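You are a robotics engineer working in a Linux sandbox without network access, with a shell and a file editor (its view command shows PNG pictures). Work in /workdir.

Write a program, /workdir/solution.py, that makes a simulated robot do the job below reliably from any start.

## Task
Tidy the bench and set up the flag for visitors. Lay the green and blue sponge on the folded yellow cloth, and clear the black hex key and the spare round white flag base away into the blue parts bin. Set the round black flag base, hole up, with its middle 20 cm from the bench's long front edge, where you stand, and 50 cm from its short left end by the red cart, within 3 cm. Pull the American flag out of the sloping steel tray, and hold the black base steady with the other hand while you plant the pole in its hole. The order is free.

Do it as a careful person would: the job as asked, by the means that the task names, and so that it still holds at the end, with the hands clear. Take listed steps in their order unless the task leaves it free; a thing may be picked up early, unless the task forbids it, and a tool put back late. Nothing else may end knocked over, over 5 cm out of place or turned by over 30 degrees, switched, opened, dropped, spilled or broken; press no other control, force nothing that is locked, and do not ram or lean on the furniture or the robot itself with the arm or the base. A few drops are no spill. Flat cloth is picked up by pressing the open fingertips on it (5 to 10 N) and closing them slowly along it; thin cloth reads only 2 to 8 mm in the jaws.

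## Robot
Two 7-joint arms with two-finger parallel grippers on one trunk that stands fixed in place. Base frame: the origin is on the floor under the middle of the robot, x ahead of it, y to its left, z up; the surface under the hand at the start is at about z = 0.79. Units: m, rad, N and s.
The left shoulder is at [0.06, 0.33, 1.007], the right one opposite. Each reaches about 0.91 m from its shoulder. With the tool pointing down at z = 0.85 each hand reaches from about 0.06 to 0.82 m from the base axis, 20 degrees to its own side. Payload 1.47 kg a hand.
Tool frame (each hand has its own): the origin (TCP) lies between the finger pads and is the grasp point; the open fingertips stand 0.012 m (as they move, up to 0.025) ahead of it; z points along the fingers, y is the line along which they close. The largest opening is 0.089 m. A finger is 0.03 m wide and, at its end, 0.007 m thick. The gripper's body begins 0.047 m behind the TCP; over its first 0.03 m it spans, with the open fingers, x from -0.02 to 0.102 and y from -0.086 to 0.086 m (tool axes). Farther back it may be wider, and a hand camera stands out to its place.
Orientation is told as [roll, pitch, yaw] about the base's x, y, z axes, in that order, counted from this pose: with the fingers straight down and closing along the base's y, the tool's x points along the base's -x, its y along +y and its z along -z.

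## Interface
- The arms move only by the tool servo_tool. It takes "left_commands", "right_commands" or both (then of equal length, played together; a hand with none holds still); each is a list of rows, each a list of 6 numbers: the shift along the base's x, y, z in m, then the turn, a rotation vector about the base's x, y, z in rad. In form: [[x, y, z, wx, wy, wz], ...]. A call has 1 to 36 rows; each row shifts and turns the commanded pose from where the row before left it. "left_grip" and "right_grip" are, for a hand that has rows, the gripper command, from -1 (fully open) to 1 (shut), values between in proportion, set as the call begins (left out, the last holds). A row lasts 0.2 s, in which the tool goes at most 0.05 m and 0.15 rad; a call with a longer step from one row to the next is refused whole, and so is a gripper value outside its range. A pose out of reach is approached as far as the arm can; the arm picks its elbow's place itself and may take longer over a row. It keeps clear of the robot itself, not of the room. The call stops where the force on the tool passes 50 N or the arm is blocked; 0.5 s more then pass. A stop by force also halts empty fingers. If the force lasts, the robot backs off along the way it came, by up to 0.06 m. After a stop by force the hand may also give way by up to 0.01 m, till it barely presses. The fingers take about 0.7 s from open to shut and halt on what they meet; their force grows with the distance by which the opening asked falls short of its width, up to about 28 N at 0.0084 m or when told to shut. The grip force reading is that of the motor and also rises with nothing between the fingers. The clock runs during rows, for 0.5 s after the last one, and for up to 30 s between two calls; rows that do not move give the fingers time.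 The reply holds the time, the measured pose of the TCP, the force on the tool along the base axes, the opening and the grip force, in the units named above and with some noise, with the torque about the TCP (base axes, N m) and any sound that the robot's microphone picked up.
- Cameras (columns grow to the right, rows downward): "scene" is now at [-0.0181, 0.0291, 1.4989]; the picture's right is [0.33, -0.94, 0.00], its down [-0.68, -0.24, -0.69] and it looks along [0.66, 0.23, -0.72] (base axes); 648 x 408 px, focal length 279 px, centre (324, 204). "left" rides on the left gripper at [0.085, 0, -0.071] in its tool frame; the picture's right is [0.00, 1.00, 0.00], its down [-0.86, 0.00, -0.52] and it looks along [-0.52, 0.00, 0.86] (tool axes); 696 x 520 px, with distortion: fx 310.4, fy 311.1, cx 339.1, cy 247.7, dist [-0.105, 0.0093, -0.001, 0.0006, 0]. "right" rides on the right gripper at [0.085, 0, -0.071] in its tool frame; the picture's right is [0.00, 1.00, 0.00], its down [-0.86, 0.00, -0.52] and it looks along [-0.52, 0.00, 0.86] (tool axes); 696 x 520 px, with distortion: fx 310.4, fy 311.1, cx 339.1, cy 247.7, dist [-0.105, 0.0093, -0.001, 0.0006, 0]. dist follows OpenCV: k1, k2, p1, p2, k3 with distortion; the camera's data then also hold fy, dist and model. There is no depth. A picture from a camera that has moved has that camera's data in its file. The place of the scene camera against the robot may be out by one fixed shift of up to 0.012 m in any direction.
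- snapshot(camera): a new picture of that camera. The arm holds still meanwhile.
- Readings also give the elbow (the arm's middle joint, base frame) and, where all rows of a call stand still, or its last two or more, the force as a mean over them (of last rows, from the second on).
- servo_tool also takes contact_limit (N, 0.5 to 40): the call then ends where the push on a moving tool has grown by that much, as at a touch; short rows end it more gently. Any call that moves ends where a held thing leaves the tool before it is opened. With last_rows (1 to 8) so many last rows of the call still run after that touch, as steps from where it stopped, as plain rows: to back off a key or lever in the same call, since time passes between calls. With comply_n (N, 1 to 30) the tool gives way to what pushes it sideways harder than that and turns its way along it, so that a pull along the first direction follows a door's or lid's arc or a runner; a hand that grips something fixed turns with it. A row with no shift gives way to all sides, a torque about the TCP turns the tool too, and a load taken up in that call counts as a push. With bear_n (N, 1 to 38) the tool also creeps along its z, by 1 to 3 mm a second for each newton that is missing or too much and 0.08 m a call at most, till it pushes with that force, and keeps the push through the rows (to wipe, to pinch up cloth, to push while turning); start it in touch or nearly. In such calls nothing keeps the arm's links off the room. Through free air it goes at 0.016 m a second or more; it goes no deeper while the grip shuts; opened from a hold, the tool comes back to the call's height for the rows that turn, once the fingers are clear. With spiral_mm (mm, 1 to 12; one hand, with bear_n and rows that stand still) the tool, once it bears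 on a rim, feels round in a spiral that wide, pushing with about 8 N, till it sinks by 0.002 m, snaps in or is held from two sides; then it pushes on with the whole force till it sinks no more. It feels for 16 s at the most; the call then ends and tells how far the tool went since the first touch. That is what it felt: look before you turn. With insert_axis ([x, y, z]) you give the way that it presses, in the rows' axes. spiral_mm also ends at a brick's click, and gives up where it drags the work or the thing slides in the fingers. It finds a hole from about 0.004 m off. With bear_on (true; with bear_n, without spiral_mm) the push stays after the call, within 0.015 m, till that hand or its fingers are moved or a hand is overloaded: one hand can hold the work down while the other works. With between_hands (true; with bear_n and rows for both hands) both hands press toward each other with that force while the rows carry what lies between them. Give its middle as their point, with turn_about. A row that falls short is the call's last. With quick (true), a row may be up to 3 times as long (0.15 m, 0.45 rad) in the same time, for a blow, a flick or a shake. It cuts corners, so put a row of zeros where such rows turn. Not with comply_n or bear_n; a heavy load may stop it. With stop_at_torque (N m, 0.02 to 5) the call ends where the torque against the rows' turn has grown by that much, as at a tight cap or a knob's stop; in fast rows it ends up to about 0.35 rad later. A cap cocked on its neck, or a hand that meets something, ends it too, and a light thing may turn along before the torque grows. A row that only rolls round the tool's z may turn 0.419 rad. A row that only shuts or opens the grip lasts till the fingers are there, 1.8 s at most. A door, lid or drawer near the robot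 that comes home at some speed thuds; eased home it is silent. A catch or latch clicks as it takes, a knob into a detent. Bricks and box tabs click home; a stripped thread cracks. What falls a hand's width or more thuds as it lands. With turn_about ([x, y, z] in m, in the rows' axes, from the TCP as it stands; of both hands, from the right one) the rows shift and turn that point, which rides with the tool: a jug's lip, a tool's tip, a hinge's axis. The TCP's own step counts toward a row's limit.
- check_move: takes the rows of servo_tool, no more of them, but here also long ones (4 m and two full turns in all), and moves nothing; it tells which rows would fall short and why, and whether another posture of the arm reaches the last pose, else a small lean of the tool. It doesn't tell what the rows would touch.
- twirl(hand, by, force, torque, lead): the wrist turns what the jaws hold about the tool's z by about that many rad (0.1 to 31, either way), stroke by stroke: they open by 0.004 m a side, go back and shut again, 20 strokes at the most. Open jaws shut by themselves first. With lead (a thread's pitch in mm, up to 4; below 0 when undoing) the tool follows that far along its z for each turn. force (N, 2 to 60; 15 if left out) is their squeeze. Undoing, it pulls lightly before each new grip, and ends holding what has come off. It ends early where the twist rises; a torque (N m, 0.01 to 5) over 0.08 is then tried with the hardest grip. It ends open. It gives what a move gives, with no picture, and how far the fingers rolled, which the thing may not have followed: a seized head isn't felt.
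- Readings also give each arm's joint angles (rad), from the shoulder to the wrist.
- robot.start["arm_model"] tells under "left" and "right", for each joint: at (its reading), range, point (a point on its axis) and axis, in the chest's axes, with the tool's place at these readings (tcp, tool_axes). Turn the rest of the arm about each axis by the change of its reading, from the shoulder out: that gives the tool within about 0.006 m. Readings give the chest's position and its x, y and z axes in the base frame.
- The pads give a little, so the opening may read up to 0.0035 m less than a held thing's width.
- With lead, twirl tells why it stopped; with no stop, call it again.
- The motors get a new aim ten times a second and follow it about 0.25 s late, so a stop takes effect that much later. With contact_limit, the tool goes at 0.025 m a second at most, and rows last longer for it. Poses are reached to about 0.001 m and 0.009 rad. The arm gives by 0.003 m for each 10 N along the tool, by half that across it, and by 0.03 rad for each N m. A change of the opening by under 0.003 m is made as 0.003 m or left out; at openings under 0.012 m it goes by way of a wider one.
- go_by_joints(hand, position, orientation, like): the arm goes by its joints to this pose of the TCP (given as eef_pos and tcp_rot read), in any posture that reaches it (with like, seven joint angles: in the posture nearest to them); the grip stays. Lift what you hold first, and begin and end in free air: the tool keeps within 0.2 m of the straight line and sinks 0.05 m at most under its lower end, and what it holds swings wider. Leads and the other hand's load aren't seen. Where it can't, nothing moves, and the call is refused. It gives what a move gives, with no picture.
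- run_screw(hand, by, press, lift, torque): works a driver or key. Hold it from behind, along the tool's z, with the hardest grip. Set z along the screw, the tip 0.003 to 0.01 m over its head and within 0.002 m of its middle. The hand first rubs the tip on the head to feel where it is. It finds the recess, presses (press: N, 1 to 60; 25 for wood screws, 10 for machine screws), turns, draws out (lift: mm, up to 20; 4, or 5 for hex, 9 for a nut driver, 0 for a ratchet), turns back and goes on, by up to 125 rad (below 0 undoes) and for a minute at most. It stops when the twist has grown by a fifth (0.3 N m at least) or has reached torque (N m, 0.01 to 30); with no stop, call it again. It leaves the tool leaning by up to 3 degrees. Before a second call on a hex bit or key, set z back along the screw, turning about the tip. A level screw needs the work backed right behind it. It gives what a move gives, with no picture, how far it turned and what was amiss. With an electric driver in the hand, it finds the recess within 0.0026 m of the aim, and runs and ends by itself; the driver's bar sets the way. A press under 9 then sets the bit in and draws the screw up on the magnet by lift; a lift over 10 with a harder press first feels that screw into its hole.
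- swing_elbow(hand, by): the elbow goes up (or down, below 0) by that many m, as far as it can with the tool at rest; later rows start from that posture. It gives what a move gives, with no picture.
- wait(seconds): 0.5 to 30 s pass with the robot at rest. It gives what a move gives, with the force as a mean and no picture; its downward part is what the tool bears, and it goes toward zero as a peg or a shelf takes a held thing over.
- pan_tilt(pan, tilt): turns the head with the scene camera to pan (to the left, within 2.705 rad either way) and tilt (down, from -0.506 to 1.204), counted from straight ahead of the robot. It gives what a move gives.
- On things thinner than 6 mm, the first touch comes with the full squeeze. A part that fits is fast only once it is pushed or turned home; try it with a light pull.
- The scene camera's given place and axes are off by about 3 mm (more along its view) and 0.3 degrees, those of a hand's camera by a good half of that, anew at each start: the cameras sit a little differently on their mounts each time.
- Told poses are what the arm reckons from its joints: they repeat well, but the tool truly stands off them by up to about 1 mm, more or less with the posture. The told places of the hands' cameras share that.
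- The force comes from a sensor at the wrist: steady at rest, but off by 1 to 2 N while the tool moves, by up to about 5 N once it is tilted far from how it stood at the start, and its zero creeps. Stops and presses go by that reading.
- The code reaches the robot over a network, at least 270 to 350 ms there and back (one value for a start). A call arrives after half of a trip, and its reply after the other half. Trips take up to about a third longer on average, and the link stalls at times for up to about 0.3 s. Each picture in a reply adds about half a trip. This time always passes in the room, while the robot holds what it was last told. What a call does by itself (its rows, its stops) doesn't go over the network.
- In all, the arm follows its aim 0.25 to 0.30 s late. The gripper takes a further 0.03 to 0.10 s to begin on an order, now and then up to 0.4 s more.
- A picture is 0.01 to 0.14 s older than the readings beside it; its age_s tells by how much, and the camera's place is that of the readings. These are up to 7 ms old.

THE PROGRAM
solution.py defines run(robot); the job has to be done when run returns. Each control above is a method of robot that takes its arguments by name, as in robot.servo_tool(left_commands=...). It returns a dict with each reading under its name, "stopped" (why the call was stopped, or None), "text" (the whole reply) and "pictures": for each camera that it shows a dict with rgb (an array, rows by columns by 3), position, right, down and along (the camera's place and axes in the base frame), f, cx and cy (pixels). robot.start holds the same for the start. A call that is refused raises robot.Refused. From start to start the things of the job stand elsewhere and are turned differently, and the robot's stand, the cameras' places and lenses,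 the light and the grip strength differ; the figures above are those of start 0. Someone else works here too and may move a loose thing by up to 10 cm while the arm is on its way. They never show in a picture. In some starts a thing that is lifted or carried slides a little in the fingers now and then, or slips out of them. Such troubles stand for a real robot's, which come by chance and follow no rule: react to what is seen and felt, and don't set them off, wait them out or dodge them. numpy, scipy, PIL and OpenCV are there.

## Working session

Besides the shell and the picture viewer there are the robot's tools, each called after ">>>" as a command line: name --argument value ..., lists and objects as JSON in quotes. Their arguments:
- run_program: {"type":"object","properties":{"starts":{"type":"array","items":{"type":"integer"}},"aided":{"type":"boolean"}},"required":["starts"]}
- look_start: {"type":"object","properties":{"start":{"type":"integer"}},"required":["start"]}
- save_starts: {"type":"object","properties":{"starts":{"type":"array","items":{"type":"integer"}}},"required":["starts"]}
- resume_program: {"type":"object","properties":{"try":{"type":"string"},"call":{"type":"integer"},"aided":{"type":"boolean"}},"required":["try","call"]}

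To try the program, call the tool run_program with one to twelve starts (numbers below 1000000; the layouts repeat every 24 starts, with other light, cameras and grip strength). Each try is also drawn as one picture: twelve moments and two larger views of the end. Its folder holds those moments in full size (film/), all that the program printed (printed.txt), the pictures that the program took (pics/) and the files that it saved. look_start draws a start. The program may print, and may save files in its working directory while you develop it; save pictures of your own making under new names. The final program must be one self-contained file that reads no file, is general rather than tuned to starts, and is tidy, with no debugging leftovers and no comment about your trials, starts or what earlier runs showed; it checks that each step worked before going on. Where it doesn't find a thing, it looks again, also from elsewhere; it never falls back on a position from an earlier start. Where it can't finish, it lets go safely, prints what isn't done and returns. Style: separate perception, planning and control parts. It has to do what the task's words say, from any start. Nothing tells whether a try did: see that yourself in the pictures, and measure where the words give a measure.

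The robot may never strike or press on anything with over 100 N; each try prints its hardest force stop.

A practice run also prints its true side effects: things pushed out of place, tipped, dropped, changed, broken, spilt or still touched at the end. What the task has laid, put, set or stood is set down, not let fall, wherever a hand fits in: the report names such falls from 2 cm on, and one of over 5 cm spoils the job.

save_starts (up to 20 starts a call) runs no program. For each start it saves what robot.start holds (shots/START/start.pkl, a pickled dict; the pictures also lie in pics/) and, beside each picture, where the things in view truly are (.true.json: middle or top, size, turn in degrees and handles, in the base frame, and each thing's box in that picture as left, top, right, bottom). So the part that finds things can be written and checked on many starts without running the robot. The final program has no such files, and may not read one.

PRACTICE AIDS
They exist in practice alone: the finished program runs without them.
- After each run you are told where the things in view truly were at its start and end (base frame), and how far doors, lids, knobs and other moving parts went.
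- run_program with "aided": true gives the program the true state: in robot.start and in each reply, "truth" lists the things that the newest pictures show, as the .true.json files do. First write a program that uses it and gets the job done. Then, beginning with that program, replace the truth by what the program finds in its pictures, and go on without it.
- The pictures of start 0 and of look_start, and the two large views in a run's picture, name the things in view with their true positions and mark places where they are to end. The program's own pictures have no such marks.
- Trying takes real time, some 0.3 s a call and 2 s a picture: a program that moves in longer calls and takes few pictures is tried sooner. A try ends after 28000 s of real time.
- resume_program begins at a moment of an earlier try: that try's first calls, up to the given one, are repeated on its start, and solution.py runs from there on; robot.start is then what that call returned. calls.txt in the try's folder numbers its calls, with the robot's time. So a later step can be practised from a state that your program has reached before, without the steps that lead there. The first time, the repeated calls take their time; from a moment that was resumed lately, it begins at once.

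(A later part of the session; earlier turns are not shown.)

View /tmp/m_scene0.png

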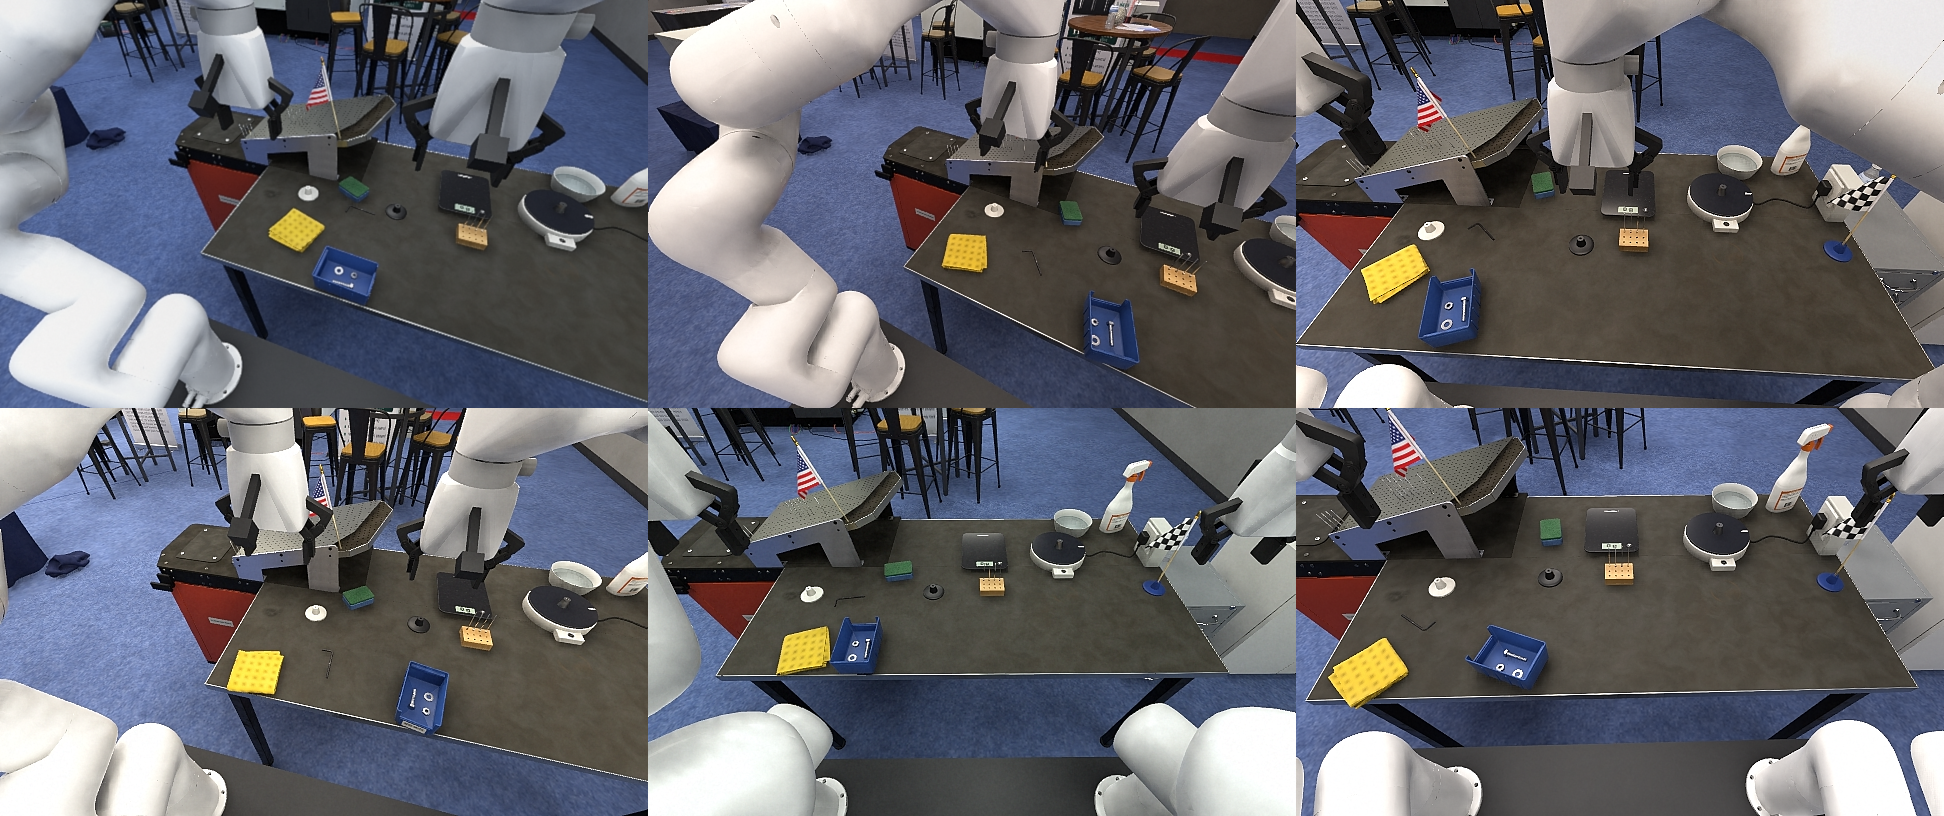

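View /tmp/m_left0.png

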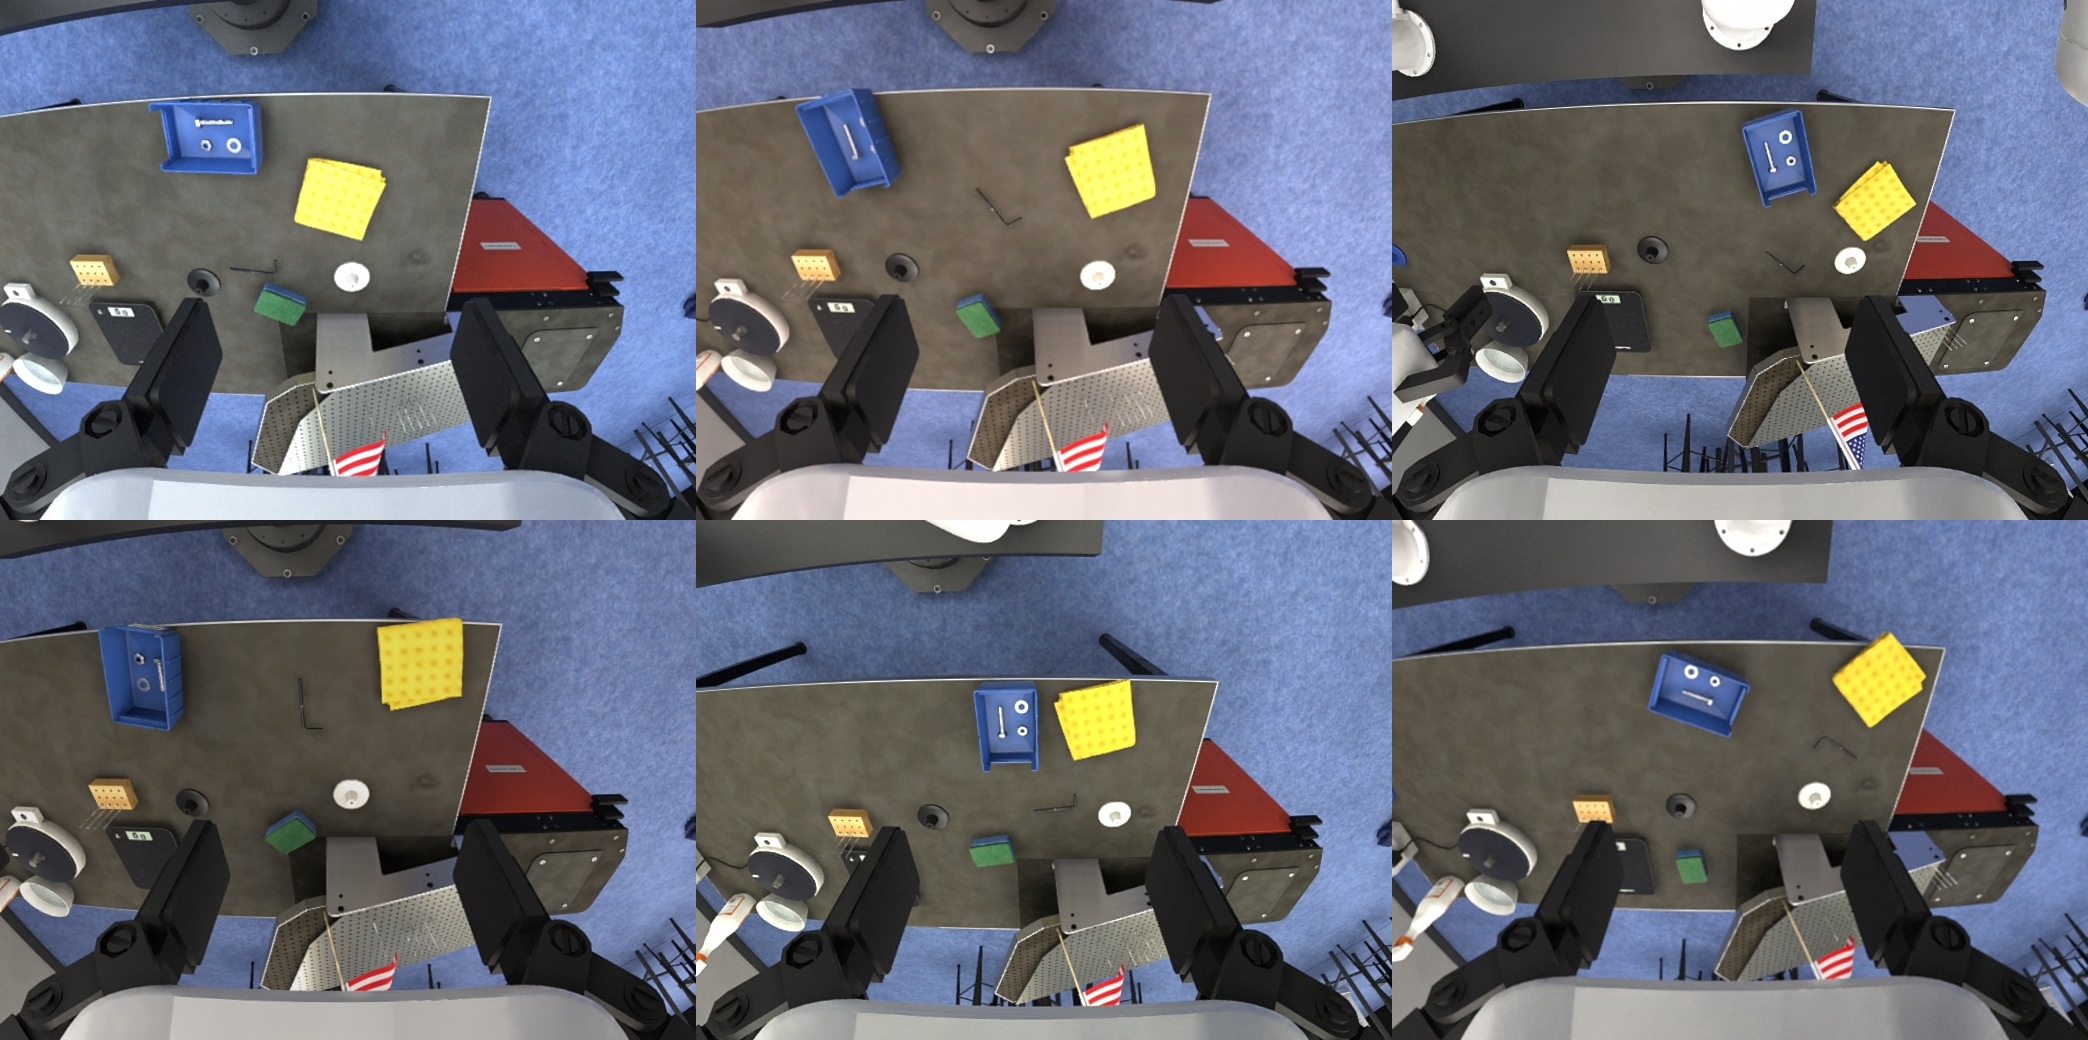

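```bash
mkdir -p /workdir/dev && cd /workdir && cat > dev/base.py <<'EOF'
import numpy as np, cv2, pickle, time
from scipy.spatial.transform import Rotation as Rot
R0=np.diag([-1.,1.,-1.])
def rpy_R(a): return Rot.from_euler('xyz',a).as_matrix()@R0
def R_rpy(R): return Rot.from_matrix(R@R0.T).as_euler('xyz')
def tool(yaw=0,tilt=0,heading=None):
    h=yaw if heading is None else heading
    ax=np.array([np.sin(h),-np.cos(h),0])
    return Rot.from_rotvec(ax*tilt).as_matrix()@Rot.from_euler('z',yaw).as_matrix()@R0
class X:
    def __init__(s,robot): s.r=robot; s.last=robot.start; s.n=0
    def pose(s,h): return np.array(s.last[h+'_eef_pos']),rpy_R(s.last[h+'_tcp_rot'])
    def call(s,name,show=False,**k):
        o=getattr(s.r,name)(**k)
        if 'left_eef_pos' in o: s.last=o
        if show: print(name,{a:b for a,b in k.items() if 'commands' not in a},'->',list(o.get('pictures',{})),'\n',o['text'])
        elif o.get('stopped'): print(name,'STOPPED',o['stopped'])
        return o
    def move(s,h,p,R=None,step=0.045,grip=None,show=False,**k):
        p0,Rc=s.pose(h); R=Rc if R is None else R
        d=np.array(p)-p0; w=Rot.from_matrix(R@Rc.T).as_rotvec()
        n=int(max(1,np.ceil(np.linalg.norm(d)/step),np.ceil(np.linalg.norm(w)/0.14)))
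        rows=[list(np.r_[d,w]/n)]*n
        if grip is not None: k[h+'_grip']=grip
        while rows:
            o=s.call('servo_tool',show=show,**{h+'_commands':rows[:36]},**k); rows=rows[36:]
        p1,R1=s.pose(h)
        print('move',h,np.round(p,3),'err',np.round(p1-p,4),round(np.linalg.norm(Rot.from_matrix(R@R1.T).as_rotvec()),3),'q',o[h+'_joint angles'],'w',o[h+'_width'],'F',o[h+'_ft_force'],'t',o['time'],list(o.get('pictures',{})))
        return o
    def snap(s,c,show=False):
        o=s.call('snapshot',camera=c,show=show); return o['pictures'][c]
EOF
cat dev/base.py - > solution.py <<'EOF'
def run(robot):
    import os; print(os.getcwd())
    x=X(robot)
    x.move('right',[0.3,-0.35,1.2],tool(),show=True)
    x.snap('left',show=True)
    x.move('left',[0.62,0.32,0.93],tool()); x.snap('left')
    x.move('left',[0.62,0.12,0.93],tool()); x.snap('left')
    x.move('left',[0.62,0.02,0.90],tool(0,0.6)); x.snap('left')
    x.move('left',[0.40,0.10,0.95],tool()); x.snap('left')
    x.move('left',[0.55,0.30,0.88],tool(0,0.8)); x.snap('left')
    x.move('left',[0.60,0.28,1.08],tool(0,0.9)); x.snap('left')
    x.move('left',[0.68,0.28,1.08],tool(0,0.9)); x.snap('left')
    x.move('left',[0.66,0.10,1.10],tool(0.7,0.9)); x.snap('left')
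    x.move('left',[0.62,0.45,1.10],tool(-0.6,0.9)); x.snap('left')
    x.move('left',[0.52,0.10,1.0],tool())
    for g in [-1,-0.5,0,0.5,0.8,1]:
        x.move('left',[0.50,0.05,0.83],tool(),grip=g)
        x.move('left',[0.50,0.05,0.795],tool(),step=0.002,contact_limit=3,show=(g==-1))
        o=x.call('wait',seconds=0.5); print(g,o['left_eef_pos'],o['left_width'],o['left_ft_force'],o['left_grip_force'])
        x.move('left',[0.50,0.05,0.83],tool())
        x.snap('left')
    x.call('check_move',show=True,left_commands=[[0.2,0,0,0,0,0],[0.2,0,0,0,0,0]])
    x.call('pan_tilt',show=True,pan=0.2,tilt=0.7); x.snap('scene')
EOF
```

```text
(no output)
```

>>> run_program --starts '[0]' --aided true

```text
start 0: the program ran to its end; ended at 79 s after 54 calls; force stops 0; side effects: none; picture: runs/002_start0/film.png
truly, at the start (base frame, m): sponge middle [0.713, 0.174, 0.806]; folded cleaning cloth middle [0.478, 0.298, 0.8], turned -106.0 degrees; flag desk stand middle [0.668, 0.011, 0.806], turned 26.0 degrees; demo bench top [0.69, -0.16, 0.79], turned -90.0 degrees; small american flag middle [0.778, 0.282, 1.081], turned 124.0 degrees; black stand's hole top [0.668, 0.011, 0.797], turned 26.0 degrees; flag desk stand middle [0.651, 0.325, 0.806], turned -115.0 degrees; parts bin middle [0.361, 0.103, 0.822], turned -3.0 degrees; hex key middle [0.622, 0.125, 0.792], turned 82.0 degrees
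truly, at the end (base frame, m): sponge middle [0.713, 0.174, 0.806]; folded cleaning cloth middle [0.478, 0.298, 0.8], turned -106.0 degrees; flag desk stand middle [0.668, 0.011, 0.806], turned 26.0 degrees; demo bench top [0.69, -0.16, 0.79], turned -90.0 degrees; small american flag middle [0.778, 0.282, 1.081], turned 124.0 degrees; black stand's hole top [0.668, 0.011, 0.797], turned 26.0 degrees; flag desk stand middle [0.651, 0.325, 0.806], turned -115.0 degrees; parts bin middle [0.361, 0.103, 0.822], turned -3.0 degrees; hex key middle [0.622, 0.125, 0.792], turned 82.0 degrees; nut middle [0.382, 0.082, 0.798], turned 87.0 degrees; washer middle [0.384, 0.127, 0.795], turned 87.0 degrees; bolt middle [0.346, 0.104, 0.803], turned 87.0 degrees; locating pin middle [0.648, -0.197, 0.845], turned -90.0 degrees; locating pin middle [0.648, -0.215, 0.845], turned -90.0 degrees; pin block middle [0.63, -0.224, 0.803], turned -90.0 degrees; locating pin middle [0.648, -0.233, 0.845], turned -90.0 degrees
truly, parts that move: kitchen scale tare button slides from 0 (shut) to 2 (open) mm: -0 at the start, -0 to -0 on the way, -0 at the end
rr [ 0.0001  0.0007 -0.0006] 0.005 q [2.567, -1.267, -1.587, 1.913, -1.292, 1.454, -1.817] w 0.0221 F [0.0, 0.2, -0.4] t 61.5 []
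move left [0.5  0.05 0.83] err [ 0.0003 -0.0008  0.0008] 0.005 q [2.576, -1.265, -1.587, 1.902, -1.283, 1.463, -1.827] w 0.0081 F [-0.4, 0.3, 0.1] t 63.6 []
servo_tool STOPPED stopped in row 10 (left hand): the force on the tool changed by as much as was asked; the commanded pose now lies on the row's line, as far along as the tool got
move left [0.5   0.05  0.795] err [ 0.0001 -0.0008  0.02  ] 0.005 q [2.58, -1.279, -1.616, 1.911, -1.306, 1.436, -1.82] w 0.0081 F [-0.4, 0.7, 0.7] t 66.5 []
0.8 [0.5001, 0.049, 0.815] 0.0081 [-0.2, 0.6, 0.5] 0.0
move left [0.5  0.05 0.83] err [-0.0001  0.0006 -0.0006] 0.009 q [2.566, -1.264, -1.59, 1.913, -1.283, 1.447, -1.819] w 0.0081 F [-0.2, 0.2, -0.2] t 68.8 []
move left [0.5  0.05 0.83] err [-0.0001 -0.0001  0.0005] 0.008 q [2.574, -1.257, -1.59, 1.909, -1.283, 1.454, -1.824] w 0.0 F [-0.4, 0.5, -0.3] t 70.8 []
servo_tool STOPPED stopped in row 10 (left hand): the force on the tool changed by as much as was asked; the commanded pose now lies on the row's line, as far along as the tool got
move left [0.5   0.05  0.795] err [-0.0002 -0.0004  0.0192] 0.008 q [2.58, -1.271, -1.621, 1.916, -1.306, 1.429, -1.819] w 0.0 F [-0.7, 0.8, 0.4] t 73.7 []
1 [0.4998, 0.0495, 0.8142] 0.0 [-0.4, 0.7, 0.3] 22.9
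move left [0.5  0.05 0.83] err [0.0001 0.0001 0.    ] 0.006 q [2.567, -1.257, -1.593, 1.911, -1.276, 1.443, -1.831] w 0.0 F [-0.7, 0.7, -0.2] t 76.2 []
check_move {} -> [] 
 left hand would fall short: row 1, 2 (row 1: joint 1 at its end (1 is at the shoulder); short by 0.004 m and 0.0 rad; no clear posture reaches the last pose from here)
pan_tilt {'pan': 0.2, 'tilt': 0.7} -> [] 
 time: 78.4
left_eef_pos: [0.5001, 0.0502, 0.8298]
left_tcp_rot: [-0.005, 0.002, -0.003]
left_ft_force: [-0.5, 0.7, -0.1]
left_wrist_torque: [-0.11, -0.08, 0.0]
left_width: 0.0
left_grip_force: 22.4
left_joint angles: [2.567, -1.257, -1.593, 1.911, -1.278, 1.443, -1.831]
left_elbow: [0.323, 0.438, 1.0958]
right_eef_pos: [0.3001, -0.3488, 1.1998]
right_tcp_rot: [0.0, 0.0, 0.0]
right_ft_force: [0.1, -0.2, -0.2]
right_wrist_torque: [0.03, 0.0, 0.0]
right_width: 0.0889
right_grip_force: 0.2
right_joint angles: [0.641, -0.744, -0.339, 1.918, -0.243, 1.929, -2.84]
right_elbow: [-0.0591, -0.441, 1.256]
chest position: [0.0, -0.0001, 1.0069]
chest axes: [[1.0, 0.0, 0.0], [0.0, 1.0, 0.0], [0.0, 0.0, 1.0]]
head pan, tilt: [0.201, 0.7]
```

```bash
cd /workdir; ls runs/002_start0 runs/002_start0/*; cat runs/002_start0/printed.txt | cut -c1-260 | head -150; cat runs/002_start0/calls.txt | head -8 | cut -c1-200
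```

```text
runs/002_start0/calls.txt
runs/002_start0/film.png
runs/002_start0/printed.txt
runs/002_start0/solution.py

runs/002_start0:
calls.txt
film
film.png
pics
printed.txt
solution.py

runs/002_start0/film:
00_0s.png
01_7s.png
02_12s.png
03_25s.png
04_31s.png
05_37s.png
06_45s.png
07_53s.png
08_59s.png
09_74s.png
10_79s.png
11_79s.png

runs/002_start0/pics:
000_left.json
000_left.png
000_right.json
000_right.png
000_scene.json
000_scene.png
002_left.json
002_left.png
005_left.json
005_left.png
007_left.json
007_left.png
010_left.json
010_left.png
012_left.json
012_left.png
015_left.json
015_left.png
017_left.json
017_left.png
019_left.json
019_left.png
022_left.json
022_left.png
024_left.json
024_left.png
032_left.json
032_left.png
038_left.json
038_left.png
044_left.json
044_left.png
050_left.json
050_left.png
056_left.json
056_left.png
062_left.json
062_left.png
065_scene.json
065_scene.png
/workdir/runs/002_start0
servo_tool {} -> [] 
 time: 3.1
left_eef_pos: [0.3542, 0.298, 1.236]
left_tcp_rot: [0.0, 0.0, 0.0]
left_ft_force: [-0.2, 0.1, 0.1]
left_wrist_torque: [-0.02, -0.02, 0.0]
left_width: 0.0889
left_grip_force: 0.0
left_joint angles: [1.449, -0.716, -0.635, 1.627, -0.463, 2.077, -2.438]
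left_elbow: [0.071, 0.4931, 1.256]
right_eef_pos: [0.3004, -0.349, 1.1997]
right_tcp_rot: [0.0, 0.0, 0.0]
right_ft_force: [0.0, 0.0, -0.1]
right_wrist_torque: [-0.01, 0.01, 0.0]
right_width: 0.0889
right_grip_force: 0.0
right_joint angles: [0.641, -0.744, -0.34, 1.918, -0.243, 1.929, -2.841]
right_elbow: [-0.059, -0.4411, 1.2561]
right joints allow a turn about the tool's z of: [6.283, -1.571]
chest position: [0.0, -0.0001, 1.0069]
chest axes: [[1.0, 0.0, 0.0], [0.0, 1.0, 0.0], [0.0, 0.0, 1.0]]
head pan, tilt: [0.333, 0.803]
move right [ 0.3  -0.35  1.2 ] err [ 0.0004  0.001  -0.0003] 0.0 q [0.641, -0.744, -0.34, 1.918, -0.243, 1.929, -2.841] w 0.0889 F [0.0, 0.0, -0.1] t 3.1 []
snapshot {'camera': 'left'} -> ['left'] 
 taken
move left [0.62 0.32 0.93] err [ 0.0001  0.     -0.0009] 0.004 q [2.168, -0.843, -1.759, 1.663, -0.843, 1.37, -2.602] w 0.0889 F [0.2, 0.0, -0.2] t 6.6 []
move left [0.62 0.12 0.93] err [0.001  0.0013 0.0014] 0.006 q [2.66, -0.895, -1.845, 1.473, -0.867, 1.421, -2.3] w 0.0889 F [-0.3, -0.1, -0.3] t 9.7 []
move left [0.62 0.02 0.9 ] err [ 0.0007  0.0013 -0.0006] 0.006 q [2.777, -0.723, -1.998, 1.854, -1.438, 0.897, -1.672] w 0.0889 F [0.4, -0.2, 0.6] t 12.0 []
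move left [0.4  0.1  0.95] err [-0.0012 -0.0024 -0.0001] 0.008 q [2.051, -0.719, -1.225, 2.239, -0.707, 1.269, -1.974] w 0.0889 F [-0.1, 0.2, -0.4] t 15.3 []
move left [0.55 0.3  0.88] err [-0.0005 -0.0007 -0.0003] 0.004 q [1.545, -0.857, -1.546, 2.536, -2.1, 0.665, -1.623] w 0.0889 F [-0.1, -0.7, 0.4] t 17.9 []
move left [0.6  0.28 1.08] err [ 0.0007 -0.0002  0.0011] 0.003 q [1.464, -0.803, -1.124, 2.283, -1.538, 0.757, -2.016] w 0.0889 F [0.4, 0.1, 0.4] t 20.3 []
move left [0.68 0.28 1.08] err [-0.0001  0.0001 -0.0002] 0.004 q [1.787, -0.737, -1.426, 2.014, -1.531, 0.707, -2.073] w 0.0889 F [0.4, -0.4, 0.8] t 22.0 []
move left [0.66 0.1  1.1 ] err [-0.0005 -0.0001 -0.0001] 0.003 q [2.988, -0.616, -1.963, 1.431, -1.454, 1.62, -1.4] w 0.0889 F [-0.3, -0.2, 0.2] t 24.5 []
move left [0.62 0.45 1.1 ] err [ 0.0045 -0.033  -0.0007] 0.124 q [1.695, -1.733, -0.97, 2.028, -1.527, 1.278, -3.063] w 0.0889 F [0.1, -0.6, 0.4] t 28.2 []
move left [0.52 0.1  1.  ] err [-0.0004 -0.0002  0.0003] 0.008 q [2.492, -1.124, -1.295, 1.7, -1.079, 1.759, -1.972] w 0.0889 F [-0.5, 0.9, 0.1] t 31.2 []
move left [0.5  0.05 0.83] err [-0.0006  0.0004 -0.0008] 0.006 q [2.571, -1.3, -1.566, 1.908, -1.312, 1.491, -1.819] w 0.0889 F [-0.6, 0.4, -0.4] t 33.0 []
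servo_tool {'contact_limit': 3} -> [] 
 time: 37.2
left_eef_pos: [0.5003, 0.0503, 0.8023]
left_tcp_rot: [0.0, 0.001, -0.004]
left_ft_force: [0.1, 0.5, 0.9]
left_wrist_torque: [-0.06, 0.0, 0.01]
left_width: 0.0889
left_grip_force: 0.0
left_joint angles: [2.576, -1.325, -1.62, 1.918, -1.353, 1.445, -1.812]
left_elbow: [0.3291, 0.438, 1.076]
right_eef_pos: [0.3001, -0.3488, 1.1998]
right_tcp_rot: [0.0, 0.0, 0.0]
right_ft_force: [0.0, -0.2, -0.1]
right_wrist_torque: [0.04, 0.0, 0.0]
right_width: 0.0889
right_grip_force: 0.1
right_joint angles: [0.641, -0.744, -0.339, 1.918, -0.243, 1.929, -2.84]
right_elbow: [-0.0591, -0.441, 1.256]
left joints allow a turn about the tool's z of: [1.222, -5.236]
chest position: [0.0, -0.0001, 1.0069]
chest axes: [[1.0, 0.0, 0.0], [0.0, 1.0, 0.0], [0.0, 0.0, 1.0]]
head pan, tilt: [0.333, 0.803]
stopped in row 17 (left hand): the force on the tool changed by as much as was asked; the commanded pose now lies on the row's line, as far along as the tool got
move left [0.5   0.05  0.795] err [0.0003 0.0003 0.0073] 0.004 q [2.576, -1.325, -1.62, 1.918, -1.353, 1.445, -1.812] w 0.0889 F [0.1, 0.5, 0.9] t 37.2 []
-1 [0.5003, 0.0503, 0.8023] 0.0889 [-0.2, 0.5, 0.5] 0.2
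move left [0.5  0.05 0.83] err [-0.0005  0.0006 -0.0007] 0.009 q [2.562, -1.293, -1.571, 1.916, -1.309, 1.47, -1.812] w 0.0889 F [0.2, 0.2, 0.1] t 39.6 []
move left [0.5  0.05 0.83] err [ 0.0006 -0.0004  0.0005] 0.005 q [2.574, -1.288, -1.573, 1.902, -1.302, 1.48, -1.822] w 0.0668 F [-0.1, 0.3, -0.1] t 41.6 []
servo_tool STOPPED stopped in row 13 (left hand): the force on the tool changed by as much as was asked; the commanded pose now lies on the row's line, as far along as the tool got
move left [0.5   0.05  0.795] err [ 0.0005 -0.0009  0.0144] 0.004 q [2.58, -1.307, -1.613, 1.913, -1.333, 1.445, -1.815] w 0.0668 F [-0.4, 0.2, 0.4] t 45.0 []
-0.5 [0.5005, 0.0491, 0.8094] 0.0668 [-0.8, 0.1, 0.3] 0.0
move left [0.5  0.05 0.83] err [-0.0008  0.0002  0.    ] 0.009 q [2.569, -1.276, -1.578, 1.915, -1.302, 1.468, -1.808] w 0.0668 F [0.0, 0.4, 0.1] t 47.5 []
move left [0.5  0.05 0.83] err [0.0003 0.0004 0.    ] 0.006 q [2.571, -1.279, -1.578, 1.906, -1.297, 1.47, -1.817] w 0.0439 F [-0.1, 0.5, -0.4] t 49.5 []
servo_tool STOPPED stopped in row 11 (left hand): the force on the tool changed by as much as was asked; the commanded pose now lies on the row's line, as far along as the tool got
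move left [0.5   0.05  0.795] err [ 0.0006 -0.0001  0.0184] 0.004 q [2.576, -1.295, -1.609, 1.913, -1.321, 1.443, -1.82] w 0.0439 F [-0.5, 0.3, 0.6] t 52.5 []
0 [0.5007, 0.0499, 0.8135] 0.0439 [-0.7, 0.4, 0.4] 0.0
move left [0.5  0.05 0.83] err [0.0004 0.0005 0.0001] 0.004 q [2.571, -1.274, -1.581, 1.908, -1.292, 1.464, -1.826] w 0.0439 F [-0.1, 0.3, -0.1] t 54.9 []
move left [0.5  0.05 0.83] err [-0.0005  0.0001  0.0001] 0.01 q [2.562, -1.276, -1.58, 1.916, -1.295, 1.456, -1.822] w 0.0221 F [-0.6, 0.2, -0.1] t 56.4 []
servo_tool STOPPED stopped in row 10 (left hand): the force on the tool changed by as much as was asked; the commanded pose now lies on the row's line, as far along as the tool got
move left [0.5   0.05  0.795] err [-0.0005 -0.0001  0.0202] 0.005 q [2.571, -1.285, -1.611, 1.922, -1.316, 1.436, -1.81] w 0.0221 F [-0.6, 0.2, 0.3] t 59.2 []
0.5 [0.4995, 0.0499, 0.8152] 0.0221 [-0.6, 0.3, 0.1] 0.1
move left [0.5  0.05 0.83] err [ 0.0001  0.0007 -0.0006] 0.005 q [2.567, -1.267, -1.587, 1.913, -1.292, 1.454, -1.817] w 0.0221 F [0.0, 0.2, -0.4] t 61.5 []
move left [0.5  0.05 0.83] err [ 0.0003 -0.0008  0.0008] 0.005 q [2.576, -1.265, -1.587, 1.902, -1.283, 1.463, -1.827] w 0.0081 F [-0.4, 0.3, 0.1] t 63.6 []
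servo_tool STOPPED stopped in row 10 (left hand): the force on the tool changed by as much as was asked; the commanded pose now lies on the row's line, as far along as the tool got
move left [0.5   0.05  0.795] err [ 0.0001 -0.0008  0.02  ] 0.005 q [2.58, -1.279, -1.616, 1.911, -1.306, 1.436, -1.82] w 0.0081 F [-0.4, 0.7, 0.7] t 66.5 []
0.8 [0.5001, 0.049, 0.815] 0.0081 [-0.2, 0.6, 0.5] 0.0
move left [0.5  0.05 0.83] err [-0.0001  0.0006 -0.0006] 0.009 q [2.566, -1.264, -1.59, 1.913, -1.283, 1.447, -1.819] w 0.0081 F [-0.2, 0.2, -0.2] t 68.8 []
move left [0.5  0.05 0.83] err [-0.0001 -0.0001  0.0005] 0.008 q [2.574, -1.257, -1.59, 1.909, -1.283, 1.454, -1.824] w 0.0 F [-0.4, 0.5, -0.3] t 70.8 []
servo_tool STOPPED stopped in row 10 (left hand): the force on the tool changed by as much as was asked; the commanded pose now lies on the row's line, as far along as the tool got
move left [0.5   0.05  0.795] err [-0.0002 -0.0004  0.0192] 0.008 q [2.58, -1.271, -1.621, 1.916, -1.306, 1.429, -1.819] w 0.0 F [-0.7, 0.8, 0.4] t 73.7 []
1 [0.4998, 0.0495, 0.8142] 0.0 [-0.4, 0.7, 0.3] 22.9
move left [0.5  0.05 0.83] err [0.0001 0.0001 0.    ] 0.006 q [2.567, -1.257, -1.593, 1.911, -1.276, 1.443, -1.831] w 0.0 F [-0.7, 0.7, -0.2] t 76.2 []
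check_move {} -> [] 
 left hand would fall short: row 1, 2 (row 1: joint 1 at its end (1 is at the shoulder); short by 0.004 m and 0.0 rad; no clear posture reaches the last pose from here)
pan_tilt {'pan': 0.2, 'tilt': 0.7} -> [] 
 time: 78.4
left_eef_pos: [0.5001, 0.0502, 0.8298]
left_tcp_rot: [-0.005, 0.002, -0.003]
left_ft_force: [-0.5, 0.7, -0.1]
left_wrist_torque: [-0.11, -0.08, 0.0]
left_width: 0.0
left_grip_force: 22.4
left_joint angles: [2.567, -1.257, -1.593, 1.911, -1.278, 1.443, -1.831]
left_elbow: [0.323, 0.438, 1.0958]
right_eef_pos: [0.3001, -0.3488, 1.1998]
right_tcp_rot: [0.0, 0.0, 0.0]
right_ft_force: [0.1, -0.2, -0.2]
right_wrist_torque: [0.03, 0.0, 0.0]
right_width: 0.0889
right_grip_force: 0.2
right_joint angles: [0.641, -0.744, -0.339, 1.918, -0.243, 1.929, -2.84]
right_elbow: [-0.0591, -0.441, 1.256]
chest position: [0.0, -0.0001, 1.0069]
chest axes: [[1.0, 0.0, 0.0], [0.0, 1.0, 0.0], [0.0, 0.0, 1.0]]
head pan, tilt: [0.201, 0.7]
1 3.1 s servo_tool
2 3.4 s snapshot
3 6.6 s servo_tool
4 6.9 s snapshot
5 9.7 s servo_tool
6 10.0 s snapshot
7 12.0 s servo_tool
8 12.3 s snapshot
```

View /workdir/runs/002_start0/film.png

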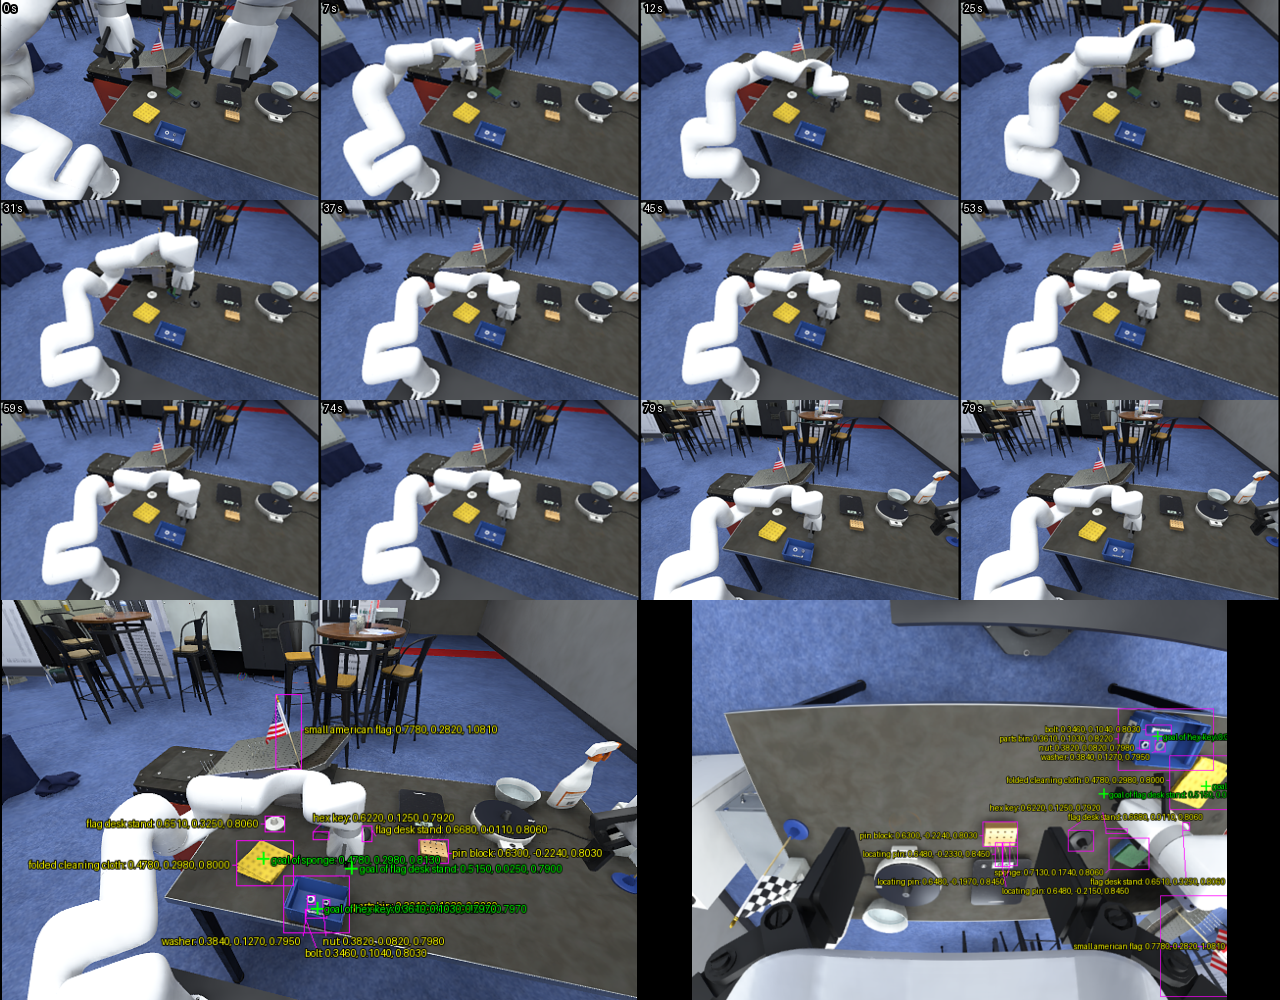

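```bash
cd /workdir; cat > dev/mont.py <<'EOF'
import sys
from PIL import Image, ImageDraw
out=sys.argv[1]; cols=int(sys.argv[2]); sc=float(sys.argv[3]); fs=sys.argv[4:]
ims=[Image.open(f).convert('RGB') for f in fs]
ims=[im.resize((int(im.size[0]*sc),int(im.size[1]*sc)),Image.LANCZOS) if sc!=1 else im for im in ims]
w=max(i.size[0] for i in ims);h=max(i.size[1] for i in ims)
M=Image.new('RGB',(w*cols,h*((len(ims)+cols-1)//cols)))
for i,im in enumerate(ims):
    ImageDraw.Draw(im).text((3,3),'/'.join(fs[i].split('/')[-3::2]),fill=(255,255,0))
    M.paste(im,((i%cols)*w,(i//cols)*h))
M.save(out)
EOF
P=runs/002_start0/pics; python3 dev/mont.py /tmp/a.png 3 1 $P/{005,007,010,012,015,017}_left.png;  python3 dev/mont.py /tmp/b.png 3 1 $P/{019,022,024,044,050,062}_left.png
```

```text
(no output)
```

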